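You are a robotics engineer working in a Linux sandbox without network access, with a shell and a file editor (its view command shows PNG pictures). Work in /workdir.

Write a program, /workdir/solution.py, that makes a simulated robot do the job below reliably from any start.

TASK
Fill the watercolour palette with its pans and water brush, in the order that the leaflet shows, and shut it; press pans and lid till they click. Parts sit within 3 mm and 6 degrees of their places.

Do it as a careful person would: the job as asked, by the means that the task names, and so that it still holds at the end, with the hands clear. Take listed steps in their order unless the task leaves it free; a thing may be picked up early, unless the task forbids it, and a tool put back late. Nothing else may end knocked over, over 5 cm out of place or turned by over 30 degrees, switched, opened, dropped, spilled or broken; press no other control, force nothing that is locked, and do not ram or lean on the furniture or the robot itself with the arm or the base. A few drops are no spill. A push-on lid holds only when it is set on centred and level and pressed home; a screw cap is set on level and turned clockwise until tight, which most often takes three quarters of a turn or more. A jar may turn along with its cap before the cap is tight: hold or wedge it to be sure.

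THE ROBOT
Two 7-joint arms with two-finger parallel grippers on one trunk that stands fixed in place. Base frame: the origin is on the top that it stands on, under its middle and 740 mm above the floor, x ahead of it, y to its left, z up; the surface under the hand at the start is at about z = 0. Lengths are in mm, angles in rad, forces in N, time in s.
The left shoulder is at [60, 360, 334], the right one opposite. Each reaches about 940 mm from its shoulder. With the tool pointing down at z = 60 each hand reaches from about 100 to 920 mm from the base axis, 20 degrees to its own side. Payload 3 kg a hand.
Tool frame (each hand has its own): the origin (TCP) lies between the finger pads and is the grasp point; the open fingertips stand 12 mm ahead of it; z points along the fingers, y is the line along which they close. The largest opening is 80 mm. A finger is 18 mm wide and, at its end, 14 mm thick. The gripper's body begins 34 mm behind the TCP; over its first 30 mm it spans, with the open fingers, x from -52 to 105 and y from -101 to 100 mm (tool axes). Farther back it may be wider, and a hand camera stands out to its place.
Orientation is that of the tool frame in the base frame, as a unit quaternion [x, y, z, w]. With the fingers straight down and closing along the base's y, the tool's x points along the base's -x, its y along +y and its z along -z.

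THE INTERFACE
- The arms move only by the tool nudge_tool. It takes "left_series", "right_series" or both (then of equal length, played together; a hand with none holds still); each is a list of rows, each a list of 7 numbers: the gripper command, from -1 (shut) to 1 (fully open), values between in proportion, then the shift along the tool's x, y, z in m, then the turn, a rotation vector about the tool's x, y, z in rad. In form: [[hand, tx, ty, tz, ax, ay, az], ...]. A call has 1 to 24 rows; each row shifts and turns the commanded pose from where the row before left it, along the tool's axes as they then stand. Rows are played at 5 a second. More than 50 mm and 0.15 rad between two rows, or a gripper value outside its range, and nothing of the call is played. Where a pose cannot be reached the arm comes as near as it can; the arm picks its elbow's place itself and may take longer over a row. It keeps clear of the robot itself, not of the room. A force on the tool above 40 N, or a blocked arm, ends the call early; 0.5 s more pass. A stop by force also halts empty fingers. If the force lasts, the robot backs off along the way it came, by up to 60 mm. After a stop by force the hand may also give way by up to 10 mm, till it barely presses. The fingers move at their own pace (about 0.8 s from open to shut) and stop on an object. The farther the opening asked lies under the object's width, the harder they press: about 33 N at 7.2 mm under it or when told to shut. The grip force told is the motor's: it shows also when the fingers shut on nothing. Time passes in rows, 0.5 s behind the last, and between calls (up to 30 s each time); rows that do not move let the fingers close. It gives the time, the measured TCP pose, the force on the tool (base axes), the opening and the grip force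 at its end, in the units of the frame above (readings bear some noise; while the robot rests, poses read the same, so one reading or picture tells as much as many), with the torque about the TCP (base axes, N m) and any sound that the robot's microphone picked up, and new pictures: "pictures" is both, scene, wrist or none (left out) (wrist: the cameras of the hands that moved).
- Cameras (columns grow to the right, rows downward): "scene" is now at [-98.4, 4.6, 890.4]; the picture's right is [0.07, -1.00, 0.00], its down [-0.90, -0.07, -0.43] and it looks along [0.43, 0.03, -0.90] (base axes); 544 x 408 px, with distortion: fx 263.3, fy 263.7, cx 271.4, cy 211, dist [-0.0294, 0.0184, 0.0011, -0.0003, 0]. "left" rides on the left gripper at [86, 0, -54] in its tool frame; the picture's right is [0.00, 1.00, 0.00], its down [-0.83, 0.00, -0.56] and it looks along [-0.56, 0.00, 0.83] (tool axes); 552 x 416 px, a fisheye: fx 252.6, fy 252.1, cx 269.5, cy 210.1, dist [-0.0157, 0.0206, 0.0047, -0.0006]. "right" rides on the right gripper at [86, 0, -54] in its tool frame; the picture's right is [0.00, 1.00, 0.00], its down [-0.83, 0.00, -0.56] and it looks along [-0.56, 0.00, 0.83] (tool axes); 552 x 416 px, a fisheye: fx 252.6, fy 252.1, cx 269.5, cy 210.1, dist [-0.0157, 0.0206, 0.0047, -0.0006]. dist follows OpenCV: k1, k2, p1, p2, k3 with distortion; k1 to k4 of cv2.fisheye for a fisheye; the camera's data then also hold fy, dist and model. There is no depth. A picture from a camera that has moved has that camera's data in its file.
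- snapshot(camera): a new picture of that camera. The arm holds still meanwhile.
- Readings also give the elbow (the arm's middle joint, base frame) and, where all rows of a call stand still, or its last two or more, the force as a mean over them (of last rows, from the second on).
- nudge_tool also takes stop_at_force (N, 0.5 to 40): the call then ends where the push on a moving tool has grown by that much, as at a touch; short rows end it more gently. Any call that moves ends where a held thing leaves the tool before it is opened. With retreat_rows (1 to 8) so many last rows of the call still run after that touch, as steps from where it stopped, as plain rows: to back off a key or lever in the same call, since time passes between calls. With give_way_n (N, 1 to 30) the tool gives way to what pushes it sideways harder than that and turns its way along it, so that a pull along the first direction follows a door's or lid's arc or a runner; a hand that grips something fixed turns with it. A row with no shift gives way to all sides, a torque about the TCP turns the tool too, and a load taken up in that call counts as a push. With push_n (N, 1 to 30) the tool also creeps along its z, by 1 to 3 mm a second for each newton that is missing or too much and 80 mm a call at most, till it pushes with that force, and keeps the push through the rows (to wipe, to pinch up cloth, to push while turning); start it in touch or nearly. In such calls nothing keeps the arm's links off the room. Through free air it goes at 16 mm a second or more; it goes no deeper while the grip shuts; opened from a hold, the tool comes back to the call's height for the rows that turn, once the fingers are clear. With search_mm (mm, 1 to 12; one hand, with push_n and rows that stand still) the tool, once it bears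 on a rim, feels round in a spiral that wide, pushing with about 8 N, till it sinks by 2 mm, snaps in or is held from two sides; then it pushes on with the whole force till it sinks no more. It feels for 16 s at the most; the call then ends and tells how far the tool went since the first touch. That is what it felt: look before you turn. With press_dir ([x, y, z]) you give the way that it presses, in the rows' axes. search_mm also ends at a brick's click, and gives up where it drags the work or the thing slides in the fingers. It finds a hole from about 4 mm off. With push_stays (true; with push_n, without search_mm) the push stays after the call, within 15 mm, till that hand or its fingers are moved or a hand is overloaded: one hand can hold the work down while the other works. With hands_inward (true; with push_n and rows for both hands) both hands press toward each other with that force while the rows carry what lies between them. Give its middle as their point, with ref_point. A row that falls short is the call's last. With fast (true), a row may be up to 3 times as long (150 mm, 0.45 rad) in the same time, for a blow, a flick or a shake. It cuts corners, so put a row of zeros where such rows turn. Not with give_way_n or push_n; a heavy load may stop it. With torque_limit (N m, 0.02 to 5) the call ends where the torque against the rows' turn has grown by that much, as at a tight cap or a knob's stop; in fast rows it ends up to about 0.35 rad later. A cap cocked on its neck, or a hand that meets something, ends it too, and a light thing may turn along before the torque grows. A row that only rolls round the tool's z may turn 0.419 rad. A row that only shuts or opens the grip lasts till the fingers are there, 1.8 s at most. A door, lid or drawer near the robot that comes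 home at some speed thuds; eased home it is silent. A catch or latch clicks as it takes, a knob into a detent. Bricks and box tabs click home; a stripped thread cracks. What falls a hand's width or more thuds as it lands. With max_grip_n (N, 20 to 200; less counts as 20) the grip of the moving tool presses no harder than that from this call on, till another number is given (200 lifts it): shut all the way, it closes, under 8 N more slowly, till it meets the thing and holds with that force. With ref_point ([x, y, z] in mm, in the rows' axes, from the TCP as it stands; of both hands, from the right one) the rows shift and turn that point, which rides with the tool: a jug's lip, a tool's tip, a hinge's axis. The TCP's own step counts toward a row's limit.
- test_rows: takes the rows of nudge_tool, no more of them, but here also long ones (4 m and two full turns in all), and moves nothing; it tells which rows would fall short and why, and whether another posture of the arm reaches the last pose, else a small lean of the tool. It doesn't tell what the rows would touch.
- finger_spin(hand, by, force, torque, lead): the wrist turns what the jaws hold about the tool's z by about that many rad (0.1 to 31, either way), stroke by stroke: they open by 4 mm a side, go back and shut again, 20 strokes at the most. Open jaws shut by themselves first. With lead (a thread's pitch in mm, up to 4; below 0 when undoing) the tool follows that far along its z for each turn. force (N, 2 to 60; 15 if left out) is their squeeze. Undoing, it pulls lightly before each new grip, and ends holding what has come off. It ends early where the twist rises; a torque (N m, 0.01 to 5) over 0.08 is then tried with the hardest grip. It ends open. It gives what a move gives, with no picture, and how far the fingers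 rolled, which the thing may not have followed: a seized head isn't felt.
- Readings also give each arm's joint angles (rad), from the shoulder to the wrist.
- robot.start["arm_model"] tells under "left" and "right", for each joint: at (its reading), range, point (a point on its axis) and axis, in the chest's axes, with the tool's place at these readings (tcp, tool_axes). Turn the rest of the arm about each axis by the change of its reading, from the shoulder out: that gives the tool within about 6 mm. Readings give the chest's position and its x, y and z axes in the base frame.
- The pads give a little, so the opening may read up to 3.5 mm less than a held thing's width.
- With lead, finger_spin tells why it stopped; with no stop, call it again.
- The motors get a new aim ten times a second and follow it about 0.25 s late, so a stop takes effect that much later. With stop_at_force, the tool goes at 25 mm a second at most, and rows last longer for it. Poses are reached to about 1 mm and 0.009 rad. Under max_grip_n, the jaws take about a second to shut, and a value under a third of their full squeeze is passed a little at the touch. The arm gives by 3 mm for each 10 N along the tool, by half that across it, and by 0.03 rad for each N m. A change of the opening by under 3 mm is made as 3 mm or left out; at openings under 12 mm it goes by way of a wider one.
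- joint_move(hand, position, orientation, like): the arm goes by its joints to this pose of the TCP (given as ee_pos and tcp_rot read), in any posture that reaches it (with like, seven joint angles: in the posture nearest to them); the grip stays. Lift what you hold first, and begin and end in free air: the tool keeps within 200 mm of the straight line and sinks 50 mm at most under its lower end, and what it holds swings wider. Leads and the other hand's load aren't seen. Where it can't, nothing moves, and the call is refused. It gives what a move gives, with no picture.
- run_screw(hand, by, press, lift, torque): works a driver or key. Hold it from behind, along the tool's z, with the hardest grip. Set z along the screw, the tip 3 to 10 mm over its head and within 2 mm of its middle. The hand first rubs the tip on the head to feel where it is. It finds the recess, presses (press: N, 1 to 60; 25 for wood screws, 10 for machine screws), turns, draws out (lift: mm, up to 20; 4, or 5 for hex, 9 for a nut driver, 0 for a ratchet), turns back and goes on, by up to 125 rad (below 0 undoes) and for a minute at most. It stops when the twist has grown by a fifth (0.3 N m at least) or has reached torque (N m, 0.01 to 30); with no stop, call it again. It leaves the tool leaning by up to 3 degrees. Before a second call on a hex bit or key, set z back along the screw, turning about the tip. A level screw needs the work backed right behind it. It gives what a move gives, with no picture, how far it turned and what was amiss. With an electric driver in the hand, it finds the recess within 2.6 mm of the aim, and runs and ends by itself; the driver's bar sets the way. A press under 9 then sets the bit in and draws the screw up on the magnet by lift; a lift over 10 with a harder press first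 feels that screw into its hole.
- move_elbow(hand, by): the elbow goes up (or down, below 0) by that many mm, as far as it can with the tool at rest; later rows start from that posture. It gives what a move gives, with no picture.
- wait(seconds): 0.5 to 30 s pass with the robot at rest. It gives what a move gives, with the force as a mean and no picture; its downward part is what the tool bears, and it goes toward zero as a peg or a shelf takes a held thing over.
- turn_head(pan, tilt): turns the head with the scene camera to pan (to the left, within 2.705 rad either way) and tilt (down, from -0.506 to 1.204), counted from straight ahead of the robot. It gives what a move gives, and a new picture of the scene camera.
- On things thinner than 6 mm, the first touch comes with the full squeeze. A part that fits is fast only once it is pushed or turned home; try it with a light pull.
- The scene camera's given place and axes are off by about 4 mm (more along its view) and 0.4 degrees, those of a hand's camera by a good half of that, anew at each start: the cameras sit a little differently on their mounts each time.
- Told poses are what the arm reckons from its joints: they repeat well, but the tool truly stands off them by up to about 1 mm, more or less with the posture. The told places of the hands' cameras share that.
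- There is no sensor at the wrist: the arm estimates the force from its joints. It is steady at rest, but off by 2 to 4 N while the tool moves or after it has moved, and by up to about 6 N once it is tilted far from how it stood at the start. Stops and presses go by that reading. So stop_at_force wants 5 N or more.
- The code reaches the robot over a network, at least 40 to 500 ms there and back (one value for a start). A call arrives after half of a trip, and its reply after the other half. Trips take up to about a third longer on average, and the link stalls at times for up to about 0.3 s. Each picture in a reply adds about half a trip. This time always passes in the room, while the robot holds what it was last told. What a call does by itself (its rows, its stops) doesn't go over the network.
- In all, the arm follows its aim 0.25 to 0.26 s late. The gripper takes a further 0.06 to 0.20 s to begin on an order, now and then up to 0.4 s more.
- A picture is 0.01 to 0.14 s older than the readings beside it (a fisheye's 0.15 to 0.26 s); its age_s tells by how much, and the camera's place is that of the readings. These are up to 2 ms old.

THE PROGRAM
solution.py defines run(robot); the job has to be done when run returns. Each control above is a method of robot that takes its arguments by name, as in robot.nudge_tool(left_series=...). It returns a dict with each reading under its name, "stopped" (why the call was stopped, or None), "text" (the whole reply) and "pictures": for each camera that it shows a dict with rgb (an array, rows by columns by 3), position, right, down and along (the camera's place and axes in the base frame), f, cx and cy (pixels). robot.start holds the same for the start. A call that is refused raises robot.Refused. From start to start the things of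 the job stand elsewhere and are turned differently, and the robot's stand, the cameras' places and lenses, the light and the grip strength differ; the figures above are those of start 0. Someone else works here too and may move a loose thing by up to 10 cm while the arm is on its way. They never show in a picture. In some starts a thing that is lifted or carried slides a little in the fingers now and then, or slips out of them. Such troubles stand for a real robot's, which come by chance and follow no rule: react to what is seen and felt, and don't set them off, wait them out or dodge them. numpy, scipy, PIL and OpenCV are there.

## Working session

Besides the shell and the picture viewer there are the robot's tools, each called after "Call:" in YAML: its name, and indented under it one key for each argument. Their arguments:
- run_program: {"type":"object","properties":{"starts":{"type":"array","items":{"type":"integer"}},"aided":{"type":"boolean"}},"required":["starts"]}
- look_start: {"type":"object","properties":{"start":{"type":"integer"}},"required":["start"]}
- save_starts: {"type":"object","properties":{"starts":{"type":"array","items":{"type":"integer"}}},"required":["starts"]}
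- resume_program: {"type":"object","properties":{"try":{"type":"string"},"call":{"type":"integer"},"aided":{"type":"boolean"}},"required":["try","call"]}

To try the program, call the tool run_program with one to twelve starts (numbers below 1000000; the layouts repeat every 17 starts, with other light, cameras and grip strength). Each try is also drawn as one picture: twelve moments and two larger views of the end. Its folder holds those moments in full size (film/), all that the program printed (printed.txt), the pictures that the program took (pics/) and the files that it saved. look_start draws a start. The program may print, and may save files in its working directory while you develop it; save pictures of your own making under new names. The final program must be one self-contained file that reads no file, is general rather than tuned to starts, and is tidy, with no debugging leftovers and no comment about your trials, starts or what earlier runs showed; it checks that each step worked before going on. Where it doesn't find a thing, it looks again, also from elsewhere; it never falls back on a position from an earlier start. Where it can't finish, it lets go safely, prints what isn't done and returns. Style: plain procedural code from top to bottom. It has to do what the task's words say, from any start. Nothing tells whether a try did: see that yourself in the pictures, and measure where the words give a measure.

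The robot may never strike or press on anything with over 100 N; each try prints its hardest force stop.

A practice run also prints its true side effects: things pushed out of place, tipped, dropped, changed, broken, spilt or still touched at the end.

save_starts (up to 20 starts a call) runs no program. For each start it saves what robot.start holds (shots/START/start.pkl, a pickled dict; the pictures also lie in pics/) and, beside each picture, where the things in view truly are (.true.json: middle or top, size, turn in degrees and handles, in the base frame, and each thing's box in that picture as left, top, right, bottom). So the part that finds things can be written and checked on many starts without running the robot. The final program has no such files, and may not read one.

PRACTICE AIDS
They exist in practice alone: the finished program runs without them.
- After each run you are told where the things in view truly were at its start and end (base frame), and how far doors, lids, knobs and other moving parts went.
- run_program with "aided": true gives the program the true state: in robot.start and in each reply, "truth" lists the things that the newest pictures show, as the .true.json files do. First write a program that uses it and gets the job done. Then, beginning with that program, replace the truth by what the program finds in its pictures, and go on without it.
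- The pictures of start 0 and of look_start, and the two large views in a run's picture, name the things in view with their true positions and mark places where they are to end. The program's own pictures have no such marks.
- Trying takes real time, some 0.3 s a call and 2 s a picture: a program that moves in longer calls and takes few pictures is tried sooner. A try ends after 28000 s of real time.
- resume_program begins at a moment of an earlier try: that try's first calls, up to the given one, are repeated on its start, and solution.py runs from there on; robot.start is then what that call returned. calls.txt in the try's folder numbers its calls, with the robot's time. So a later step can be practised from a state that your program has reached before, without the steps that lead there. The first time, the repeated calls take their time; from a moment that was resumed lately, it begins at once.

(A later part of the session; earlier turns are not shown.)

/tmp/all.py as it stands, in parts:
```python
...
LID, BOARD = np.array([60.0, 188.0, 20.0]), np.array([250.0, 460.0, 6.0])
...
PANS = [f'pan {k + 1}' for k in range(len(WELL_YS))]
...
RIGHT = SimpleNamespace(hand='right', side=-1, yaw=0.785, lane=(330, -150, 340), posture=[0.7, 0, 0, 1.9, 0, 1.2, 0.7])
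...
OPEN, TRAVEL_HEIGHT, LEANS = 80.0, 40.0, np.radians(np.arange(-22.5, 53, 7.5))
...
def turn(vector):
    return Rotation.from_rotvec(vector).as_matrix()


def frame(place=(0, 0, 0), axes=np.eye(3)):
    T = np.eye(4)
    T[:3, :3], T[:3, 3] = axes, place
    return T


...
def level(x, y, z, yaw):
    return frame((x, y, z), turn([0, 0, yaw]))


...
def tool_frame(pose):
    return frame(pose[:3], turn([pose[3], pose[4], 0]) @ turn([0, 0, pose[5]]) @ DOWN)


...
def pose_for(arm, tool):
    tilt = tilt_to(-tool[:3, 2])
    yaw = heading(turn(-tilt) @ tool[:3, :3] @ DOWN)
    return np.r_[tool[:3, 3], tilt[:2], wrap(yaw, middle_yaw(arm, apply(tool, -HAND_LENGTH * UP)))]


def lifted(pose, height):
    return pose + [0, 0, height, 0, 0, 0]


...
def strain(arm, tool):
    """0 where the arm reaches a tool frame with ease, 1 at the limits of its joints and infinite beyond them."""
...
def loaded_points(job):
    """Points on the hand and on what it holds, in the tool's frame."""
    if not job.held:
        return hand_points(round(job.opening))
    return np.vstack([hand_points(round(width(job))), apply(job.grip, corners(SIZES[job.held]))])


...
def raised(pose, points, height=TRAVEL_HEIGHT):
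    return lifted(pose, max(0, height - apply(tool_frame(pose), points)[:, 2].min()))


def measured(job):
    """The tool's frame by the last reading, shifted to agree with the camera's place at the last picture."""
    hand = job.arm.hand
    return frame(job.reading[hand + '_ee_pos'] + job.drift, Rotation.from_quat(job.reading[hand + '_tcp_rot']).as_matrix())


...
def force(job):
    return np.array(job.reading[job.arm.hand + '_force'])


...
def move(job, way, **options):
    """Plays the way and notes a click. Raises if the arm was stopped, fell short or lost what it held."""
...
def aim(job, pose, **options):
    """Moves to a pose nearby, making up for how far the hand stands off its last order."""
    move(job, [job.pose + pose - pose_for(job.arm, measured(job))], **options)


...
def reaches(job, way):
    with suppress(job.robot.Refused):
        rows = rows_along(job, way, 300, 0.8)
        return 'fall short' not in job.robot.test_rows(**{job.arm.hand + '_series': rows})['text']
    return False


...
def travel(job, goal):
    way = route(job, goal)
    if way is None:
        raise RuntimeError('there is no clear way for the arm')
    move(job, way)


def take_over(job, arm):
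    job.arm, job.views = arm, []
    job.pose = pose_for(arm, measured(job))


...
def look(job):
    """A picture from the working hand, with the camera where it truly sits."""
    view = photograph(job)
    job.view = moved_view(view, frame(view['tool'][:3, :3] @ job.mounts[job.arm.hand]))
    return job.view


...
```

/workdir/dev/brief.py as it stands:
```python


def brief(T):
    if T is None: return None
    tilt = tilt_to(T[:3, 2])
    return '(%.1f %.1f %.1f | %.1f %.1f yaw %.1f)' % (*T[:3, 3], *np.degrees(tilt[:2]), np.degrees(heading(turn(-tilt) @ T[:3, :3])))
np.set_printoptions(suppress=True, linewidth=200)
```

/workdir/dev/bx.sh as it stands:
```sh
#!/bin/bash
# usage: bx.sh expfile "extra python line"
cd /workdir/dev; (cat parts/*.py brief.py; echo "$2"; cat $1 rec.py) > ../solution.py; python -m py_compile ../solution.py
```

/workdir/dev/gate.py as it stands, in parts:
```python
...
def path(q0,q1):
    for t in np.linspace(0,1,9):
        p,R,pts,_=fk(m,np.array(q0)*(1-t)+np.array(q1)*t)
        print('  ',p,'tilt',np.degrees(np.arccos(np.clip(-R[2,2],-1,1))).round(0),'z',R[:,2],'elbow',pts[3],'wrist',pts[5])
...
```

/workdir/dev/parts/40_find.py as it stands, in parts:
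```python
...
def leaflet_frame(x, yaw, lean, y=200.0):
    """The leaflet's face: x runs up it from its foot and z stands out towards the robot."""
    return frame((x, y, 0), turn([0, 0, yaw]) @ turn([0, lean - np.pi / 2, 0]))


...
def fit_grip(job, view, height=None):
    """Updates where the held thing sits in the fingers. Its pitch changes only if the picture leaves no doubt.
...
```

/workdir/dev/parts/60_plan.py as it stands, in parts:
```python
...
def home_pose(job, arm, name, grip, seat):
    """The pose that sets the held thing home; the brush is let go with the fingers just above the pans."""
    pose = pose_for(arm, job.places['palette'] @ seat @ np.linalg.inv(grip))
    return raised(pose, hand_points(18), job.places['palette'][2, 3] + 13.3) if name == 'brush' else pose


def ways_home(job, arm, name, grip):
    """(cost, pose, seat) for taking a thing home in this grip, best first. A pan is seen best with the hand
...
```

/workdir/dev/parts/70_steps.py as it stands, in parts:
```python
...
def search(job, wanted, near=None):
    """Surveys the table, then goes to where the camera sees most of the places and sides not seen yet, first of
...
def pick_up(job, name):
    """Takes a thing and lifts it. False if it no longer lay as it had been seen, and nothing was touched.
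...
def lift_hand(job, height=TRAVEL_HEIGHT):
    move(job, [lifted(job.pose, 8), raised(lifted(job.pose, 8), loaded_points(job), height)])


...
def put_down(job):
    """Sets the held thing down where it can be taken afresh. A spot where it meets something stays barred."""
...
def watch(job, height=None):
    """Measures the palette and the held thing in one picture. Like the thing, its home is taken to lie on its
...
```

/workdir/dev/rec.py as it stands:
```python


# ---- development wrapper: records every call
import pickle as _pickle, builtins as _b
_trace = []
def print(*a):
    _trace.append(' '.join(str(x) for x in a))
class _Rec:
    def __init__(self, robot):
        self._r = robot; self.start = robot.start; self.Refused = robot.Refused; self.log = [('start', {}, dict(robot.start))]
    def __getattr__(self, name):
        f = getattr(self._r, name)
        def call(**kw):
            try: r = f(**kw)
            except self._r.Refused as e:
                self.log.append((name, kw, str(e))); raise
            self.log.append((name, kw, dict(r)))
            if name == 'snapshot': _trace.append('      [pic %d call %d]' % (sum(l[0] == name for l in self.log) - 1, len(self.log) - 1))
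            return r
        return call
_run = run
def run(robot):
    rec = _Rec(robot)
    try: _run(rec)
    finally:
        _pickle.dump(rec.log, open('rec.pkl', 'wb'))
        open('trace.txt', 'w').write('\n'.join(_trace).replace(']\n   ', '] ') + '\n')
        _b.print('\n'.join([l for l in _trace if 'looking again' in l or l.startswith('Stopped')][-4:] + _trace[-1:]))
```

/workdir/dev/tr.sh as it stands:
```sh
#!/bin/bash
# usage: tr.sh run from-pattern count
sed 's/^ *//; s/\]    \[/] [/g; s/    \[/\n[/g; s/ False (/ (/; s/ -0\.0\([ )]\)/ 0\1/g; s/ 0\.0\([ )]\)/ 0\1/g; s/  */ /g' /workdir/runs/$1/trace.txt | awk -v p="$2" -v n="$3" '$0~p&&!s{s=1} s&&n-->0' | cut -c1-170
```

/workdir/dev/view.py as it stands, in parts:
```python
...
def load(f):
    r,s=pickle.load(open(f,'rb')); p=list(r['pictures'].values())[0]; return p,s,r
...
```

```bash
cd /workdir/dev; cat > t37.py <<'E'
import pickle,sys,numpy as np
d='/workdir/runs/'+sys.argv[1]; log=pickle.load(open(d+'/rec.pkl','rb'))
for i in range(int(sys.argv[2]),min(len(log),int(sys.argv[3]))):
    n,kw,r=log[i]
    if n=='snapshot':
        print(i,[(t['name'][-7:],t['centre'],t['yaw'],t['tilt']) for t in r['truth'] if t['name'] in('palette lid','watercolour palette','water brush','small board')], np.round(log[i-1][2]['right_ee_pos'],1))
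E
python t37.py 031_start217 320 490; python t37.py 031_start212 370 430; python - <<'E'
import re
for r in ('217','212','213','220','206'):
    t=open(f'/workdir/runs/031_start{r}/trace.txt').read()
    print(r)
    for m in re.findall(r'hook (\[[^\]]*\]) (\[[^\]]*\]) (\[[^\]]*\])',t): print('  ',*m)
E
```

```text
324 [('r brush', [194.0, 145.0, 18.0], 180.0, 90), ('tte lid', [310.0, 141.0, 16.0], -90.0, 0), ('palette', [211.0, 143.0, 11.0], -90.0, 0), ('l board', [290.0, 141.0, 12.0], -90.0, 0)] [194.4 142.5  71.5]
336 [('r brush', [195.0, 143.0, 18.0], 180.0, 90), ('tte lid', [310.0, 141.0, 16.0], -90.0, 0), ('palette', [211.0, 143.0, 11.0], -90.0, 0), ('l board', [290.0, 141.0, 12.0], -90.0, 0)] [194.6 142.9  71.3]
342 [('r brush', [195.0, 143.0, 18.0], 180.0, 90), ('tte lid', [310.0, 141.0, 16.0], -90.0, 0), ('palette', [211.0, 143.0, 11.0], -90.0, 0), ('l board', [290.0, 141.0, 12.0], -90.0, 0)] [212.1 141.3  60.4]
346 [('r brush', [195.0, 143.0, 18.0], 180.0, 90), ('tte lid', [310.0, 141.0, 16.0], -90.0, 0), ('l board', [290.0, 141.0, 12.0], -90.0, 0), ('palette', [211.0, 143.0, 11.0], -90.0, 0)] [307.1 138.5  90.9]
349 [('r brush', [195.0, 143.0, 18.0], 180.0, 90), ('tte lid', [310.0, 141.0, 16.0], -90.0, 0), ('l board', [290.0, 141.0, 12.0], -90.0, 0), ('palette', [211.0, 143.0, 11.0], -90.0, 0)] [310.1 140.5  52.3]
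354 [('r brush', [195.0, 143.0, 18.0], 180.0, 90), ('tte lid', [311.0, 141.0, 51.0], -90.0, 0), ('l board', [290.0, 141.0, 12.0], -90.0, 0), ('palette', [211.0, 143.0, 11.0], -90.0, 0)] [311.  140.1  61.8]
358 [('r brush', [195.0, 143.0, 18.0], 180.0, 90), ('tte lid', [212.0, 142.0, 50.0], -90.0, 0), ('palette', [211.0, 143.0, 11.0], -90.0, 0), ('l board', [290.0, 141.0, 12.0], -90.0, 0)] [212.3 141.2  61.2]
361 [('r brush', [195.0, 143.0, 18.0], 180.0, 90), ('tte lid', [211.0, 143.0, 41.0], -90.0, 1), ('palette', [211.0, 143.0, 11.0], -90.0, 0), ('l board', [290.0, 141.0, 12.0], -90.0, 0)] [211.4 142.   51.9]
385 [('r brush', [194.0, 143.0, 18.0], 180.0, 90), ('tte lid', [210.0, 141.0, 23.0], -90.0, 2), ('palette', [211.0, 143.0, 11.0], -90.0, 0), ('l board', [290.0, 141.0, 12.0], -90.0, 0)] [210.9 139.5  65.7]
397 [('r brush', [194.0, 143.0, 18.0], 180.0, 90), ('tte lid', [211.0, 141.0, 23.0], -90.0, 2), ('l board', [290.0, 141.0, 12.0], -90.0, 0), ('palette', [211.0, 143.0, 11.0], -90.0, 0)] [2.983e+02 1.000e-01 2.206e+02]
401 [('r brush', [194.0, 143.0, 18.0], 180.0, 90), ('tte lid', [211.0, 141.0, 23.0], -90.0, 2), ('l board', [290.0, 141.0, 12.0], -90.0, 0), ('palette', [211.0, 143.0, 11.0], -90.0, 0)] [298.5 170.1 221.5]
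405 [('r brush', [194.0, 143.0, 18.0], 180.0, 90), ('tte lid', [211.0, 141.0, 23.0], -90.0, 2), ('l board', [290.0, 141.0, 12.0], -90.0, 0), ('palette', [211.0, 143.0, 11.0], -90.0, 0)] [298.9 340.1 221.2]
410 [('r brush', [194.0, 143.0, 18.0], 180.0, 90), ('tte lid', [211.0, 141.0, 23.0], -90.0, 2), ('palette', [211.0, 143.0, 11.0], -90.0, 0), ('l board', [290.0, 141.0, 12.0], -90.0, 0)] [208.4 140.8  67.2]
424 [('r brush', [195.0, 144.0, 18.0], 180.0, 90), ('tte lid', [211.0, 141.0, 23.0], -90.0, 2), ('palette', [211.0, 144.0, 11.0], -90.0, 0), ('l board', [290.0, 141.0, 12.0], -90.0, 0)] [211.4 138.   99.2]
427 [('r brush', [195.0, 144.0, 18.0], 180.0, 90), ('tte lid', [211.0, 141.0, 23.0], -90.0, 2), ('palette', [211.0, 144.0, 11.0], -90.0, 0), ('l board', [290.0, 141.0, 12.0], -90.0, 0)] [210.1 139.5  59. ]
438 [('r brush', [195.0, 144.0, 18.0], 180.0, 90), ('tte lid', [310.0, 142.0, 16.0], -90.0, 0), ('l board', [290.0, 141.0, 12.0], -90.0, 0), ('palette', [211.0, 144.0, 11.0], -90.0, 0)] [309.9 141.4  68.2]
444 [('r brush', [195.0, 144.0, 18.0], 180.0, 90), ('tte lid', [310.0, 142.0, 16.0], -90.0, 0), ('palette', [211.0, 144.0, 11.0], -90.0, 0), ('l board', [290.0, 141.0, 12.0], -90.0, 0)] [209.  140.5  62.2]
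448 [('r brush', [195.0, 144.0, 18.0], 180.0, 90), ('tte lid', [310.0, 142.0, 16.0], -90.0, 0), ('l board', [290.0, 141.0, 12.0], -90.0, 0), ('palette', [211.0, 144.0, 11.0], -90.0, 0)] [309.1 141.9  92.9]
451 [('r brush', [195.0, 144.0, 18.0], 180.0, 90), ('tte lid', [310.0, 142.0, 16.0], -90.0, 0), ('l board', [290.0, 141.0, 12.0], -90.0, 0), ('palette', [211.0, 144.0, 11.0], -90.0, 0)] [309.9 141.5  51.7]
456 [('r brush', [195.0, 144.0, 18.0], 180.0, 90), ('tte lid', [311.0, 141.0, 52.0], -90.0, 0), ('l board', [290.0, 141.0, 12.0], -90.0, 0), ('palette', [211.0, 144.0, 11.0], -90.0, 0)] [310.4 140.9  62.4]
460 [('r brush', [195.0, 144.0, 18.0], 180.0, 90), ('tte lid', [210.0, 145.0, 52.0], -90.0, 1), ('palette', [211.0, 144.0, 11.0], -90.0, 0), ('l board', [290.0, 141.0, 12.0], -90.0, 0)] [210.  144.6  62.8]
463 [('r brush', [195.0, 144.0, 18.0], 180.0, 90), ('tte lid', [211.0, 144.0, 40.0], -90.0, 1), ('palette', [211.0, 144.0, 11.0], -90.0, 0), ('l board', [290.0, 141.0, 12.0], -90.0, 0)] [211.1 143.   50.9]
485 [('r brush', [194.0, 140.0, 18.0], 180.0, 90), ('tte lid', [210.0, 140.0, 19.0], -90.0, 0), ('palette', [210.0, 140.0, 11.0], -90.0, 0), ('l board', [290.0, 141.0, 12.0], -90.0, 0)] [207.9 140.7  67.1]
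376 [('r brush', [194.0, 142.0, 18.0], 180.0, 90), ('tte lid', [310.0, 141.0, 16.0], -90.0, 0), ('palette', [211.0, 142.0, 11.0], -90.0, 0), ('l board', [290.0, 141.0, 12.0], -90.0, 0)] [192.8 140.3  70.1]
382 [('r brush', [194.0, 142.0, 18.0], 180.0, 90), ('tte lid', [310.0, 141.0, 16.0], -90.0, 0), ('palette', [211.0, 142.0, 11.0], -90.0, 0), ('l board', [290.0, 141.0, 12.0], -90.0, 0)] [210.3 140.   58.7]
386 [('r brush', [194.0, 142.0, 18.0], 180.0, 90), ('tte lid', [310.0, 141.0, 16.0], -90.0, 0), ('l board', [290.0, 141.0, 12.0], -90.0, 0), ('palette', [211.0, 142.0, 11.0], -90.0, 0)] [305.7 139.   89.7]
389 [('r brush', [194.0, 142.0, 18.0], 180.0, 90), ('tte lid', [310.0, 141.0, 16.0], -90.0, 0), ('l board', [290.0, 141.0, 12.0], -90.0, 0), ('palette', [211.0, 142.0, 11.0], -90.0, 0)] [310.7 139.3  51.7]
394 [('r brush', [194.0, 142.0, 18.0], 180.0, 90), ('tte lid', [310.0, 140.0, 49.0], -90.0, 0), ('l board', [290.0, 141.0, 12.0], -90.0, 0), ('palette', [211.0, 142.0, 11.0], -90.0, 0)] [310.2 139.7  60.3]
398 [('r brush', [194.0, 142.0, 18.0], 180.0, 90), ('tte lid', [210.0, 141.0, 49.0], -90.0, 0), ('palette', [211.0, 142.0, 11.0], -90.0, 0), ('l board', [290.0, 141.0, 12.0], -90.0, 0)] [210.  140.1  59.5]
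401 [('r brush', [194.0, 142.0, 18.0], 180.0, 90), ('tte lid', [211.0, 142.0, 41.0], -90.0, 0), ('palette', [211.0, 142.0, 11.0], -90.0, 0), ('l board', [290.0, 141.0, 12.0], -90.0, 0)] [210.9 141.   51.6]
425 [('r brush', [194.0, 142.0, 18.0], -180.0, 90), ('tte lid', [210.0, 140.0, 23.0], -90.0, 2), ('palette', [210.0, 142.0, 11.0], -90.0, 0), ('l board', [290.0, 141.0, 12.0], -90.0, 0)] [209.6 138.4  64.5]
217
   [ 5.26  5.48 14.15 -0.03  0.08  0.  ] [ 0.438  0.067 -0.273 -0.001  0.001  0.004] [-0.7 -0.8 -0.2]
   [ 5.26  5.48 14.15 -0.03  0.08  0.  ] [-0.262 -0.333 -0.173  0.001 -0.    -0.006] [ 0.2 -0.9  0.2]
   [ 5.25  5.5   6.65 -0.03  0.08  0.  ] [-0.15  -0.357 -0.073  0.004  0.001  0.003] [ 0.2 -1.4  0. ]
   [ 5.27  0.9   6.64 -0.03  0.08  0.  ] [ 0.028  0.243  1.241  0.    -0.003  0.   ] [-1.1 -0.9  2.4]
   [ 5.16 -0.29  3.82 -0.    0.08  0.  ] [0.539 0.835 0.554 0.008 0.001 0.003] [-1.3 -1.6  4.1]
   [ 2.16 -0.    3.83 -0.    0.08  0.  ] [ 0.541 -0.651  0.149  0.003 -0.002 -0.003] [ 0.4 -1.2  4.4]
   [0. 0. 0. 0. 0. 0.] [ 0.102  0.047  0.678 -0.003  0.004  0.002] [ 1.8 -0.5  4. ]
   [ 5.27  5.47 14.13 -0.03  0.08  0.  ] [-1.074  0.3    0.107 -0.001 -0.001  0.004] [-1.3 -2.   0.2]
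   [ 5.27  5.47 14.13 -0.03  0.08  0.  ] [ 0.326 -0.6   -0.193 -0.001 -0.001  0.004] [-1.3 -1.5 -0.6]
   [ 5.25  5.49  6.63 -0.03  0.08  0.  ] [ 0.05   0.274  0.407  0.    -0.002 -0.007] [-0.4 -1.   0.4]
   [ 5.27  0.89  6.61 -0.03  0.08  0.  ] [ 0.63   1.074  0.623  0.003 -0.002  0.001] [ 0.4  3.1 -0.3]
   [ 5.15 -0.29  3.81 -0.    0.08  0.  ] [0.046 0.96  0.726 0.004 0.004 0.004] [0.3 4.4 1.5]
   [ 2.15 -0.    3.82 -0.    0.08  0.  ] [-0.053 -0.527 -0.884  0.001 -0.002 -0.005] [1.  3.2 0.5]
   [0. 0. 0. 0. 0. 0.] [-0.101 -0.631  0.334 -0.002  0.004  0.003] [1.4 1.8 1. ]
212
   [ 5.27  5.53 14.15 -0.03  0.08 -0.  ] [ 0.524 -0.195  0.167  0.003 -0.005 -0.001] [ 1.4 -0.1 -0.6]
   [ 5.27  5.53 14.15 -0.03  0.08 -0.  ] [-0.476 -0.495 -0.133  0.003  0.004 -0.001] [ 0.8  0.  -0.4]
   [ 5.27  5.54  6.65 -0.03  0.08 -0.  ] [-0.377  0.495 -0.633 -0.007  0.002 -0.002] [-1.2 -0.3  1. ]
   [ 5.3   0.94  6.64 -0.03  0.08 -0.  ] [ 1.096  0.195  1.073  0.003 -0.005  0.005] [-1.5 -0.1 -0.1]
   [ 5.19 -0.27  3.84 -0.    0.08 -0.  ] [-0.399  0.106  0.78   0.005  0.001 -0.007] [ 0.8 -0.4  2.6]
   [ 2.19  0.01  3.84 -0.    0.08 -0.  ] [ 0.903  0.523  0.18   0.003 -0.003 -0.002] [1.1 0.3 3. ]
   [0. 0. 0. 0. 0. 0.] [ 0.794  0.431  1.016 -0.001  0.002  0.   ] [4.7 1.  3.3]
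   [ 5.2   5.52 14.2  -0.03  0.08 -0.  ] [-0.33   0.198 -0.421 -0.006 -0.003  0.003] [-1.3  0.9  0. ]
   [ 5.2   5.52 14.2  -0.03  0.08 -0.  ] [ 0.67  -0.302  0.179  0.004 -0.001  0.003] [-1.2  0.7  0.6]
   [ 5.21  5.53  6.7  -0.03  0.08 -0.  ] [ 0.354 -0.518  0.179  0.001  0.004 -0.002] [-1.9 -0.1 -0.2]
   [ 5.25  0.93  6.69 -0.03  0.08 -0.  ] [-0.785  0.782 -0.412  0.004 -0.004 -0.001] [-1.7  2.  -0.6]
   [ 5.15 -0.26  3.85 -0.    0.08  0.  ] [ 0.013  0.978  0.723 -0.004  0.001  0.006] [-1.7  2.8 -1. ]
   [ 2.15  0.01  3.85 -0.    0.08  0.  ] [ 1.115  0.203  0.129  0.002 -0.001 -0.005] [0.4 3.8 0.2]
   [0. 0. 0. 0. 0. 0.] [ 0.265 -0.287  0.276  0.004  0.002 -0.001] [-0.2  2.7  1.7]
213
   [ 5.23  5.51 14.12 -0.03  0.08 -0.  ] [-0.364  1.173  0.428 -0.003 -0.001  0.002] [ 2.1  0.1 -0.9]
   [ 5.23  5.51 14.12 -0.03  0.08 -0.  ] [ 0.436 -0.527 -0.172 -0.003 -0.001 -0.001] [0.7 1.4 0.2]
   [ 5.21  5.5   6.62 -0.03  0.08 -0.  ] [ 0.658 -0.619 -0.272  0.007  0.001  0.002] [ 1.1 -0.2  0.2]
   [ 5.22  0.9   6.63 -0.03  0.08 -0.  ] [ 0.044  1.281  0.624  0.004 -0.002  0.002] [1.4 5.  0.5]
   [ 5.1  -0.28  3.83 -0.    0.08 -0.  ] [-0.939  0.56   1.623  0.001 -0.001 -0.004] [2.9 5.7 2.1]
   [ 2.1   0.01  3.84 -0.    0.08 -0.  ] [ 0.562 -0.532 -0.685  0.003 -0.005 -0.001] [2.4 3.7 1.5]
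   [0. 0. 0. 0. 0. 0.] [-0.037 -0.322 -1.048 -0.01   0.006 -0.003] [3.8 2.8 0.9]
220
   [ 5.34  5.49 14.14 -0.03  0.08 -0.  ] [-0.285 -0.744  0.496 -0.005  0.006  0.001] [ 1.7 -0.6  1.1]
   [ 5.34  5.49 14.14 -0.03  0.08 -0.  ] [ 0.115  0.456 -0.004  0.    -0.003  0.001] [ 1.4 -0.3 -0.2]
   [ 5.31  5.49  6.64 -0.03  0.08 -0.  ] [ 0.245  0.452 -0.704  0.    -0.003  0.001] [1.4 0.  0.3]
   [ 5.31  0.89  6.64 -0.03  0.08 -0.  ] [ 0.052  0.652  0.598  0.002 -0.002  0.001] [-0.3  1.2 -0.4]
   [ 5.18 -0.31  3.82  0.    0.08 -0.  ] [ 0.179  0.355  1.022 -0.001 -0.     0.004] [1.  3.3 2. ]
   [ 2.18 -0.01  3.83  0.    0.08 -0.  ] [ 0.978 -0.25  -0.69   0.008 -0.003 -0.008] [1.8 5.  0.3]
   [0. 0. 0. 0. 0. 0.] [ 0.958 -0.156 -0.06  -0.004  0.006  0.002] [2.4 1.6 2.3]
206
   [ 5.32  5.46 14.12 -0.03  0.08 -0.  ] [ 0.398  0.422  0.648 -0.004  0.008 -0.003] [-0.4 -0.5 -0.6]
   [ 5.32  5.46 14.12 -0.03  0.08 -0.  ] [ 0.498  0.022 -1.252  0.    -0.008 -0.005] [ 0.6 -0.1 -1.6]
   [ 5.29  5.47  6.62 -0.03  0.08 -0.  ] [-0.968 -0.284  0.248 -0.003  0.004  0.005] [-1.7 -1.2 -1.7]
   [ 5.27  0.87  6.62 -0.03  0.08 -0.  ] [ 0.546  1.016  0.451  0.005 -0.    -0.002] [-0.4  1.1  0.2]
   [ 5.14 -0.32  3.81  0.    0.08 -0.  ] [ 0.674  0.404  1.058  0.003 -0.003  0.004] [-0.1  4.3  1.1]
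   [ 2.14 -0.01  3.83  0.    0.08 -0.  ] [ 0.473 -0.405 -0.255  0.    -0.001 -0.004] [0.2 4.3 2.5]
   [0. 0. 0. 0. 0. 0.] [ 0.018 -1.014 -0.23  -0.003  0.003 -0.003] [1.7 2.2 1.1]
```

```bash
cd /workdir/dev; cat > exp_lid.py <<'E'


def hook2(job, seat, P, R, steps):
    ways = []
    for x, y in product((1, -1), repeat=2):
        corner = LID / 2 * [x, y, -1]
        slants = [frame(corner + np.multiply(shift, (x, y, 1)), turn([-P * y * pitch, R * x * roll, 0]))
                  for shift, pitch, roll in steps]
        ways.append([home_pose(job, job.arm, 'lid', job.grip, seat @ T @ frame(-corner)) for T in slants])
    for way in sorted(ways, key=lambda way: max(strain(job.arm, tool_frame(pose)) for pose in way)):
        if reaches(job, way):
            o = []
            for pose in way[:1] + way:
                aim(job, pose)
                o.append('%s%s' % (np.round((pose_for(job.arm, measured(job)) - pose)[1:3], 1), np.round(force(job)).astype(int)))
            print('   ', np.round(way[0][3:5], 2), *o[2:])
            return


def run(robot):
    job = SimpleNamespace(robot=robot, reading=robot.start, arm=RIGHT, opening=OPEN, mounts={}, drift=np.zeros(3),
                          clicked=False, leaflet=None, board=None, hues=None, rests=[], held=None, done=PANS + ['brush'],
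                          places=dict.fromkeys(['palette', 'lid']), tried=[], barred=[], regrips=0)
    job.hues = dict(zip(PANS, np.radians([50, 24, 1, -27, -93, -145, 121]))); job.barrel_first = True
    job.board = level(BOARD_X, BOARD_Y, 3, 0); job.leaflet = leaflet_frame(BOARD_X + 185, 0, 0.4)
    take_over(job, RIGHT)
    lift_hand(job, 100)
    search(job, ['palette', 'lid'])
    while True:
        if pick_up(job, 'lid'):
            fit_grip(job, look(job))
            if ways_home(job, job.arm, 'lid', job.grip): break
            put_down(job)
    _, pose, seat = ways_home(job, job.arm, 'lid', job.grip)[0]
    travel(job, raised(pose, loaded_points(job)))
    def tru():
        r = robot.snapshot(camera='right')['truth']
        return {t['name']: t for t in r}
    def show():
        t = tru(); print('      ', [(t[n]['centre'], t[n]['yaw'], t[n]['tilt']) for n in ('palette lid', 'watercolour palette')], np.round((measured(job) @ job.grip)[:3, 3], 1), force(job), job.clicked)
    off = job.places['palette'][:2, 3] - tru()['watercolour palette']['centre'][:2]
    print('off', off)
    for variant, e in CASES:
        t = tru()['watercolour palette']
        job.places['palette'] = level(*(np.array(t['centre'][:2]) + off + e[:2]), 11, np.radians(t['yaw'] + 90) + e[2])
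        aim(job, lifted(home_pose(job, job.arm, 'lid', job.grip, seat), 14))
        watch(job)
        print('ERR', variant, e)
        grip = job.grip
        flip = np.sign(seat[0, 0])
        job.grip = grip @ frame((0, 0, 11), turn([-e[3] * flip, 0, 0])) @ frame((0, 0, -11))
        try:
            hook2(job, seat, *VARIANTS[variant])
            move(job, [lifted(job.pose, -1.5)]); show()
        except RuntimeError as err:
            print(err)
        job.grip = grip
        move(job, [lifted(job.pose, 19)])
VARIANTS = {'old': (0.03, 0.08, (((2, 2.8, 11), 1, 1), ((2, 2.8, 3.5), 1, 1), ((2, -1.8, 3.5), 1, 1), ((2, -2.3, 3.5), 0, 1), ((-1, -2, 3.5), 0, 1), ((-1.4, -2, 2), 0, 0))),
 'deep': (0.045, 0.11, (((2, 3, 11), 1, 1), ((2, 3, 1), 1, 1), ((2, -1.8, 1), 1, 1), ((2, -2.2, 2), 0, 1), ((-1, -1.8, 2), 0, 1), ((-1.2, -1.6, 2), 0, 0)))}
CASES = [(v, e) for e in ((0,0,0,0), (0,0,0,0.012), (0,0,0,-0.012), (0,0,0,0.02)) for v in ('old', 'deep')]
E
./bx.sh exp_lid.py 'BOARD_X, BOARD_Y = 290, 140'
```

```text
(no output)
```

Call:
resume_program:
  try: "031_start217"
  call: 336
  aided: true

```text
start 217: the program ran to its end; ended at 598 s after 160 calls; force stops 0; side effects: pan lid is still touched; picture: runs/032_start217/film.png
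truly, at the start (base frame, mm): water brush middle [386.0, 140.0, 24.0], turned -180.0 degrees; watercolour pan middle [207.0, -22.0, 12.0], turned 83.0 degrees; watercolour pan middle [426.0, 271.0, 6.0], turned -3.0 degrees; watercolour pan middle [234.0, -79.0, 12.0], turned 101.0 degrees; watercolour pan middle [327.0, 257.0, 12.0], turned 90.0 degrees; watercolour pan middle [318.0, -64.0, 12.0], turned 95.0 degrees; watercolour pan middle [333.0, 306.0, 12.0], turned 77.0 degrees; watercolour pan middle [155.0, 161.0, 6.0], turned -179.0 degrees; palette lid middle [310.0, 140.0, 16.0], turned -90.0 degrees; pocket palette leaflet middle [558.0, 104.0, 133.0], turned -88.0 degrees; small board middle [290.0, 140.0, 12.0], turned -90.0 degrees
truly, at the end (base frame, mm): water brush middle [188.0, 130.0, 18.0], turned 180.0 degrees; watercolour pan middle [212.0, 204.0, 18.0], turned 90.0 degrees; watercolour pan middle [212.0, 179.0, 18.0], turned 90.0 degrees; watercolour pan middle [211.0, 154.0, 18.0], turned 90.0 degrees; watercolour pan middle [211.0, 129.0, 18.0], turned 90.0 degrees; watercolour pan middle [211.0, 104.0, 18.0], turned 89.0 degrees; watercolour pan middle [211.0, 79.0, 18.0], turned -90.0 degrees; watercolour pan middle [211.0, 54.0, 18.0], turned -90.0 degrees; palette lid middle [203.0, 128.0, 38.0], turned -90.0 degrees; watercolour palette middle [203.0, 129.0, 11.0], turned -90.0 degrees; small board middle [290.0, 140.0, 12.0], turned -90.0 degrees; pocket palette leaflet middle [558.0, 104.0, 133.0], turned -88.0 degrees; yellow t-shirt middle [260.0, -298.0, 18.0], its own corners (two of the hem, then the upper outer ends) [[305.0, -234.0, 1.0], [274.0, -174.0, 2.0], [200.0, -244.0, 44.0], [341.0, -228.0, 16.0]], the middle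 of its top edge [269.0, -383.0, 34.0], 29% lying open
       [([203.0, 129.0, 20.0], -90.0, 1), ([203.0, 129.0, 11.0], -90.0, 0)] [203.7 128.3  20.4] [2.  0.4 3.5] False
```

```bash
cd /workdir/dev; cat > hk.sh <<'E'
sed -n '/^off/,$p' ../runs/$1/trace.txt | sed 's/\[pic [0-9]* call [0-9]*\]//g; s/  */ /g' | cut -c1-330
E
chmod +x hk.sh; ./hk.sh 032_start217
```

```text
off [ 0.73762435 -0.0082261 ] grip lid 0.89 145 (-0.0 0.0 0.1 | 0.1 -0.0 yaw 0.1)
ERR old (0, 0, 0, 0)
 [-0.03 0.08] [ 0.2 -0.5][0 0 0] [0.9 1.4][ 0 2 -1] [-0.3 0.4][0 4 2] [-0.3 -0.5][1 2 1] [-0.5 -0.2][ 2 -1 0] [([210.0, 141.0, 20.0], -90.0, 0), ([210.0, 141.0, 11.0], -90.0, 0)] [210.6 140.9 20.3] [ 2.6 -0.1 2.6] False
 grip lid 0.81 131 (-0.0 -0.0 0.1 | 0.1 0.0 yaw 0.0)
ERR deep (0, 0, 0, 0)
 [-0.05 0.11] [-0.3 -0.1][ 0 -1 0] [1. 0.2][-1 2 0] [-0.2 0.1][-2 3 1] [-0.5 0.4][ 2 1 -1] [-0.8 -0.7][ 3 -1 2] [([209.0, 139.0, 20.0], -90.0, 0), ([210.0, 139.0, 11.0], -90.0, 0)] [209.7 139. 20.1] [ 3.3 -0.7 3.5] False
 grip lid 0.85 139 (0.0 0.0 -0.1 | -0.1 0.0 yaw -0.0)
ERR old (0, 0, 0, 0.012)
 [-0.02 0.08] [-0.5 0.1][-1 -1 0] [0.5 0. ][-1 0 1] [1.2 1. ][1 4 0] [-0.1 0.2][2 3 1] [-0.6 0.5][3 2 0] [([208.0, 137.0, 20.0], -90.0, 1), ([208.0, 137.0, 11.0], -90.0, 0)] [208.8 136.5 20.2] [1.2 1.8 3. ] False
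 grip lid 0.84 135 (0.1 -0.0 0.0 | 0.1 0.0 yaw -0.0)
ERR deep (0, 0, 0, 0.012)
 [-0.04 0.11] [-0.2 0.6][ 0 -1 0] [0.8 0.1][-1 3 0] [0.1 0.2][-1 2 1] [-0.2 0.1][0 2 0] [-0.4 -0.1][3 1 1] [([207.0, 135.0, 20.0], -90.0, 0), ([208.0, 135.0, 11.0], -90.0, 0)] [207.9 134.9 19.8] [2.7 1.5 1.1] False
 grip lid 0.84 135 (0.0 0.0 0.0 | 0.0 0.0 yaw -0.0)
ERR old (0, 0, 0, -0.012)
 [-0.05 0.08] [ 0.5 -0.4][-1 -1 2] [0.7 0.3][-1 2 0] [0. 0.3][1 3 1] [-0.4 -0.5][0 3 0] [0. 0.3][3 0 0] [([206.0, 133.0, 21.0], -90.0, 1), ([206.0, 133.0, 11.0], -90.0, 0)] [206.6 132.8 20.8] [ 3.1 -0.8 4.3] False
 grip lid 0.88 143 (-0.1 -0.0 -0.2 | -0.1 0.0 yaw 0.1)
ERR deep (0, 0, 0, -0.012)
 [-0.06 0.11] [-0.3 1. ][-1 0 1] [ 1.4 -0. ][-2 2 1] [-0.7 -0.2][-1 4 1] [-0.5 -0.3][ 1 -2 0] [ 0.1 -0.1][ 1 -2 1] [([205.0, 130.0, 21.0], -90.0, 1), ([205.0, 130.0, 11.0], -90.0, 0)] [205.6 130.5 20.3] [ 1.1 -2.1 2.7] False
 grip lid 0.85 139 (0.0 -0.0 0.0 | 0.1 -0.0 yaw -0.0)
ERR old (0, 0, 0, 0.02)
 [-0.02 0.08] [0.5 0.2][ 0 -1 -1] [0.2 0.7][0 1 0] [-0.1 0.4][2 0 3] [-0.1 -0. ][ 3 -2 5] [0.1 1.4][ 5 -3 6] [([204.0, 129.0, 22.0], -90.0, 2), ([205.0, 130.0, 11.0], -90.0, 0)] [205.3 128.1 22.2] [ 3.7 -3.9 11.5] False
 grip lid 0.88 141 (-0.1 0.1 0.1 | 0.5 0.0 yaw 0.1)
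ERR deep (0, 0, 0, 0.02)
 [-0.04 0.11] [-0.4 -0.4][ 0 -1 1] [ 0.3 -0. ][-1 -1 0] [0.2 0.4][-2 3 0] [-0.1 0.2][1 0 1] [-0.1 -0.1][2 1 1] [([203.0, 129.0, 20.0], -90.0, 1), ([203.0, 129.0, 11.0], -90.0, 0)] [203.7 128.3 20.4] [2. 0.4 3.5] False
```

```bash
cd /workdir/dev; cat >> exp_lid.py <<'E'
CASES = [('deep', e) for e in ((1.2,1.8,0,0.015),(-1.2,-1.8,0,0.015),(1.2,-1.8,0.008,-0.015),(-1.2,1.8,-0.008,-0.015),(0,2.2,0,0.02),(0,-2.2,0,0.02),(0,-2.2,0,-0.02),(0,0,0.015,0.01),(0,0,-0.015,-0.01),(0,0,0,0.028),(0,0,0,-0.028), (-1.8,0,0,0), (1.8,0,0,0))]
E
./bx.sh exp_lid.py 'BOARD_X, BOARD_Y = 290, 140'
```

```text
(no output)
```

Call:
resume_program:
  try: "031_start217"
  call: 336
  aided: true

```text
start 217: the program ran to its end; ended at 667 s after 235 calls; force stops 0; side effects: pan lid is still touched; picture: runs/033_start217/film.png
truly, at the start (base frame, mm): water brush middle [386.0, 140.0, 24.0], turned -180.0 degrees; watercolour pan middle [207.0, -22.0, 12.0], turned 83.0 degrees; watercolour pan middle [426.0, 271.0, 6.0], turned -3.0 degrees; watercolour pan middle [234.0, -79.0, 12.0], turned 101.0 degrees; watercolour pan middle [327.0, 257.0, 12.0], turned 90.0 degrees; watercolour pan middle [318.0, -64.0, 12.0], turned 95.0 degrees; watercolour pan middle [333.0, 306.0, 12.0], turned 77.0 degrees; watercolour pan middle [155.0, 161.0, 6.0], turned -179.0 degrees; palette lid middle [310.0, 140.0, 16.0], turned -90.0 degrees; pocket palette leaflet middle [558.0, 104.0, 133.0], turned -88.0 degrees; small board middle [290.0, 140.0, 12.0], turned -90.0 degrees
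truly, at the end (base frame, mm): water brush middle [178.0, 119.0, 18.0], turned 178.0 degrees; watercolour pan middle [204.0, 191.0, 18.0], turned 89.0 degrees; watercolour pan middle [203.0, 166.0, 18.0], turned 88.0 degrees; watercolour pan middle [203.0, 141.0, 18.0], turned 88.0 degrees; watercolour pan middle [202.0, 116.0, 18.0], turned 89.0 degrees; watercolour pan middle [201.0, 91.0, 18.0], turned 88.0 degrees; watercolour pan middle [201.0, 66.0, 18.0], turned -92.0 degrees; watercolour pan middle [200.0, 41.0, 18.0], turned -91.0 degrees; palette lid middle [194.0, 116.0, 40.0], turned -91.0 degrees; watercolour palette middle [194.0, 116.0, 11.0], turned -91.0 degrees; small board middle [290.0, 141.0, 12.0], turned -90.0 degrees; pocket palette leaflet middle [558.0, 104.0, 133.0], turned -88.0 degrees; yellow t-shirt middle [260.0, -298.0, 18.0], its own corners (two of the hem, then the upper outer ends) [[305.0, -234.0, 1.0], [274.0, -174.0, 2.0], [200.0, -244.0, 44.0], [341.0, -228.0, 16.0]], the middle of its top edge [269.0, -383.0, 34.0], 29% lying open
       [([195.0, 117.0, 25.0], -91.0, 0), ([194.0, 116.0, 11.0], -91.0, 0)] [195.2 116.3  24.9] [-0.4 -3.8 11.8] False
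```

```bash
cd /workdir/dev; ./hk.sh 033_start217 | grep -v grip
```

```text
ERR deep (1.2, 1.8, 0, 0.015)
 [-0.03 0.11] [-0.6 -0.4][-1 -1 0] [0.9 0.8][-1 0 0] [-0.1 -0.3][0 0 1] [-0.1 -0.1][ 0 -1 0] [0.1 4.5][ 1 -2 13] [([212.0, 143.0, 25.0], -90.0, 1), ([211.0, 143.0, 11.0], -90.0, 0)] [212.9 143.1 25.3] [ 1.8 -3.2 16.9] False
ERR deep (-1.2, -1.8, 0, 0.015)
 [-0.01 0.11] [ 0.3 -0.4][-1 -1 0] [1. 0.7][-2 3 0] [0.7 0.4][0 4 2] [-0.6 -0.2][2 4 0] [-0.7 -0. ][ 5 -1 3] [([209.0, 139.0, 20.0], -90.0, 1), ([210.0, 139.0, 11.0], -90.0, 0)] [210. 138.7 20.2] [ 5.4 -2. 5.2] False
ERR deep (1.2, -1.8, 0.008, -0.015)
 [-0.05 0.11] [0.4 0.7][-2 0 2] [1.6 0.1][-2 4 1] [-0.6 0.2][-2 4 1] [-0.9 -0.2][1 2 1] [-0.6 4. ][ 3 -6 11] [([211.0, 135.0, 25.0], -90.0, 1), ([209.0, 135.0, 11.0], -90.0, 0)] [211.2 134.9 24.9] [ 0.6 -6.7 16.3] False
ERR deep (-1.2, 1.8, -0.008, -0.015)
 [-0.05 0.11] [-0.4 -0.4][0 0 1] [-0.3 0.3][0 1 0] [0.9 0. ][0 0 2] [-0.4 -0.1][3 0 1] [0.2 0.1][ 2 -2 1] [([206.0, 135.0, 21.0], -91.0, 0), ([206.0, 135.0, 11.0], -91.0, 0)] [206.8 135.1 19.7] [ 0.5 -1.1 1.7] False
ERR deep (0, 2.2, 0, 0.02)
 [-0.02 0.11] [0.1 0.1][-2 0 1] [ 0. -0.4][-1 -1 0] [0.3 0. ][ 0 -1 0] [-0.6 0. ][ 1 -1 0] [-0.2 0.4][ 2 -1 -1] [([205.0, 136.0, 21.0], -91.0, 1), ([205.0, 136.0, 11.0], -91.0, 0)] [205.6 135.8 20.4] [ 2. -2.4 1.4] False
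ERR deep (0, -2.2, 0, 0.02)
 [-0.01 0.11] [-0.4 0.5][-1 0 0] [ 1. -0.2][0 2 2] [0.3 0.5][0 4 1] [-0.2 -0.3][0 3 2] [-0.3 0. ][2 0 1] [([204.0, 132.0, 20.0], -91.0, 0), ([204.0, 132.0, 11.0], -91.0, 0)] [204.6 131.4 20.1] [ 2.1 -0.3 2.7] False
ERR deep (0, -2.2, 0, -0.02)
 [-0.03 0.11] [-0.1 0. ][0 0 1] [1.2 0.5][-1 4 0] [-0. -0.5][-2 4 2] [-0.7 -0.4][1 2 0] [-0.6 -0.1][ 4 -1 0] [([202.0, 127.0, 21.0], -91.0, 1), ([202.0, 127.0, 11.0], -91.0, 0)] [202.6 127.5 20.2] [ 2.8 -0.2 2.4] False
ERR deep (0, 0, 0.015, 0.01)
 [-0.01 0.11] [0.8 0.6][ 0 -1 1] [0.6 0.4][-1 3 0] [-0.2 -0.2][-2 3 2] [-0.1 -0. ][1 1 0] [-0.2 0. ][3 0 0] [([201.0, 125.0, 21.0], -90.0, 1), ([202.0, 125.0, 11.0], -91.0, 0)] [201.9 124.9 20.7] [ 3.2 -1.5 2.7] False
ERR deep (0, 0, -0.015, -0.01)
 [-0.03 0.11] [0. 0.2][ 0 -2 1] [ 0.5 -0.2][-1 2 0] [0.1 0.1][0 3 1] [-0.7 -0.5][ 0 -2 3] [-0.5 4.3][ 1 -8 12] [([201.0, 123.0, 25.0], -91.0, 1), ([200.0, 123.0, 11.0], -91.0, 0)] [201.5 122.8 25.2] [ 1.5 -9.1 14.8] False
ERR deep (0, 0, 0, 0.028)
 [0.01 0.11] [-0.4 -0.2][-1 0 1] [0.8 1.1][0 1 1] [0.1 0.3][-2 3 4] [-0.5 -0.1][1 2 4] [-0.4 -0. ][ 4 -2 2] [([199.0, 121.0, 21.0], -91.0, 1), ([200.0, 122.0, 11.0], -91.0, 0)] [199.8 120.9 20.3] [ 3.9 -1.5 4.8] False
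ERR deep (0, 0, 0, -0.028)
 [-0.04 0.11] [-0.2 -0.3][-1 0 3] [0.6 0.3][0 3 0] [-0.4 -0.4][-2 3 1] [-0.5 -0.5][ 2 -1 0] [-0.1 0.8][ 2 -1 1] [([196.0, 120.0, 21.0], -91.0, 1), ([197.0, 120.0, 11.0], -91.0, 0)] [196.5 120.2 21.1] [ 2.9 -1.2 0.8] False
ERR deep (-1.8, 0, 0, 0)
 [-0.02 0.11] [-0.3 -0.5][ 0 -1 0] [0.9 0.6][-2 0 -1] [1. 0.2][1 3 0] [-0.4 0.3][2 2 0] [-0.7 -0.2][5 0 1] [([194.0, 118.0, 20.0], -91.0, 0), ([195.0, 118.0, 11.0], -91.0, 0)] [195.1 117.4 19.8] [3.7 0.3 3.6] False
ERR deep (1.8, 0, 0, 0)
 [-0.02 0.11] [ 0.2 -0.5][-2 -1 0] [0.5 0.5][-2 1 1] [-0.1 -0.3][-1 3 0] [-0.6 -0.3][-1 1 0] [0.1 3.9][ 0 -3 10] [([195.0, 117.0, 25.0], -91.0, 0), ([194.0, 116.0, 11.0], -91.0, 0)] [195.2 116.3 24.9] [-0.4 -3.8 11.8] False
```

```bash
cd /workdir/dev; cat >> exp_lid.py <<'E'
VARIANTS['deep'] = (0.045, 0.11, (((2.5, 3.2, 11), 1, 1), ((2.5, 3.2, 1), 1, 1), ((2.5, -2, 1), 1, 1), ((2.5, -2.4, 2), 0, 1), ((-1.9, -2.2, 2), 0, 1), ((-2.2, -2, 2), 0, 0)))
E
./bx.sh exp_lid.py 'BOARD_X, BOARD_Y = 340, 240'; python t37.py 031_start213 400 470 | tail -8 | cut -c1-100; ./tr.sh 031_start213 'plan lid' 2
```

```text
414 [('r brush', [243.0, 243.0, 18.0], 180.0, 90), ('tte lid', [360.0, 241.0, 16.0], -90.0, 0), ('pa
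420 [('r brush', [243.0, 243.0, 18.0], 180.0, 90), ('tte lid', [360.0, 241.0, 16.0], -90.0, 0), ('pa
424 [('r brush', [243.0, 243.0, 18.0], 180.0, 90), ('tte lid', [360.0, 241.0, 16.0], -90.0, 0), ('l 
427 [('r brush', [243.0, 243.0, 18.0], 180.0, 90), ('tte lid', [360.0, 241.0, 16.0], -90.0, 0), ('l 
432 [('r brush', [243.0, 243.0, 18.0], 180.0, 90), ('tte lid', [360.0, 240.0, 50.0], -90.0, 0), ('l 
436 [('r brush', [243.0, 243.0, 18.0], 180.0, 90), ('tte lid', [259.0, 243.0, 50.0], -90.0, 0), ('pa
439 [('r brush', [243.0, 243.0, 18.0], 180.0, 90), ('tte lid', [260.0, 241.0, 41.0], -90.0, 0), ('pa
461 [('r brush', [243.0, 241.0, 18.0], 180.0, 90), ('tte lid', [260.0, 239.0, 19.0], -90.0, 0), ('pa
plan lid right 0.16 [359.38 239.5 27.13 0. -0. 1.57] 80 [262.19 241.38 31.31 -0. 0. 1.57] [pic 66 call 420] refit palette 0.83 (262.5 241.3 11.9 | -0.1 0.2 yaw 0.2)
[pic 67 call 424] refit lid 1.0 (361.9 239.8 15.7 | -0.1 0 yaw 0.1)
```

```bash
cd /workdir/dev; cat > t38.py <<'E'
import glob,re,pickle,numpy as np,os
for d in sorted(glob.glob('/workdir/runs/02[67]_*')+glob.glob('/workdir/runs/031_*')):
    t=open(d+'/trace.txt').read()
    m=re.search(r'plan lid \w+ \S+ \[[^\]]*\] \d+ \[[^\]]*\]\s+\[pic \d+ call (\d+)\]\s+refit palette \S+ \S+ \((\S+) (\S+) (\S+) [^\n]*yaw (\S+)\)(.*?)hook',t,re.S)
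    if not m: continue
    log=pickle.load(open(d+'/rec.pkl','rb'))
    tr=lambda c,n:[x for x in log[c][2]['truth'] if x['name']==n][0]
    e=np.array([float(m.group(2)),float(m.group(3))])-tr(int(m.group(1)),'watercolour palette')['centre'][:2]
    cs=[int(c) for c in re.findall(r'call (\d+)\]\s+grip lid',m.group(6))][-3:]
    h=np.mean([np.array(log[c-1][2]['right_ee_pos'])[0]-tr(c,'palette lid')['centre'][0] for c in cs])
    print(os.path.basename(d),np.round(e,1),m.group(4),m.group(5),'hand',round(h,1),'eff x',round(e[0]-h,1))
E
python t38.py
```

```text
026_start0 [0.3 0. ] 11.4 0.3 hand -0.2 eff x 0.5
026_start10 [0.9 2.1] 10.2 -0.3 hand 0.6 eff x 0.3
026_start11 [0.7 0.1] 10.1 -0.4 hand -0.5 eff x 1.2
026_start13 [ 0.2 -0.5] 10.7 0.0 hand 0.2 eff x -0.0
026_start14 [-0.5  0. ] 10.3 0.0 hand 0.1 eff x -0.6
026_start2 [0.6 0. ] 11.1 0.3 hand -0.1 eff x 0.7
026_start5 [-0.1  1.6] 9.8 -0.0 hand -0.7 eff x 0.6
026_start6 [-0.8  0.7] 10.6 -0.1 hand -0.6 eff x -0.2
026_start7 [-1.1 -0.4] 10.9 0.0 hand -0.5 eff x -0.6
026_start8 [ 1.2 -0.2] 10.9 0.1 hand 0.2 eff x 1.0
027_start103 [0. 0.] 11.4 -0.1 hand 0.5 eff x -0.5
027_start104 [-1.  -0.9] 11.3 -0.0 hand -0.2 eff x -0.8
027_start105 [ 0.4 -0.2] 10.9 0.1 hand 0.1 eff x 0.3
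027_start106 [0.1 0.8] 10.6 0.1 hand 0.2 eff x -0.1
027_start107 [0. 1.] 11.0 0.4 hand -0.5 eff x 0.5
027_start108 [-1.5  0.3] 11.1 -0.2 hand -0.4 eff x -1.1
027_start109 [-0.3 -0.1] 10.7 0.0 hand -0.6 eff x 0.3
027_start111 [ 0.  -0.9] 11.6 -0.0 hand -0.4 eff x 0.4
027_start114 [-0.3 -1.1] 11.7 -0.1 hand -0.3 eff x 0.0
027_start117 [ 0.9 -0.2] 10.8 0.0 hand 0.6 eff x 0.3
027_start118 [ 0.5 -1.6] 11.4 0.3 hand -0.1 eff x 0.6
031_start205 [ 0.9 -0.5] 11.6 0.1 hand 0.6 eff x 0.3
031_start206 [ 0.3 -1. ] 11.3 -0.2 hand 0.0 eff x 0.3
031_start209 [ 1.1 -0.2] 10.0 -0.1 hand 0.3 eff x 0.8
031_start210 [1.2 0.4] 11.3 -0.0 hand 0.9 eff x 0.3
031_start211 [1.6 0.1] 10.8 -0.4 hand 0.1 eff x 1.5
031_start212 [ 0.3 -1.4] 11.1 0.3 hand 0.0 eff x 0.3
031_start213 [ 1.5 -0.7] 11.9 0.2 hand 1.2 eff x 0.3
031_start214 [-0.2 -0.2] 10.7 -0.7 hand 0.2 eff x -0.4
031_start215 [-0.4  0.1] 10.6 -0.5 hand -0.2 eff x -0.2
031_start217 [ 0.9 -0.4] 11.6 0.3 hand 0.2 eff x 0.7
031_start218 [ 0.3 -1. ] 10.7 -0.5 hand -0.3 eff x 0.6
031_start220 [-0.5 -0.5] 11.4 -0.1 hand -0.1 eff x -0.4
```

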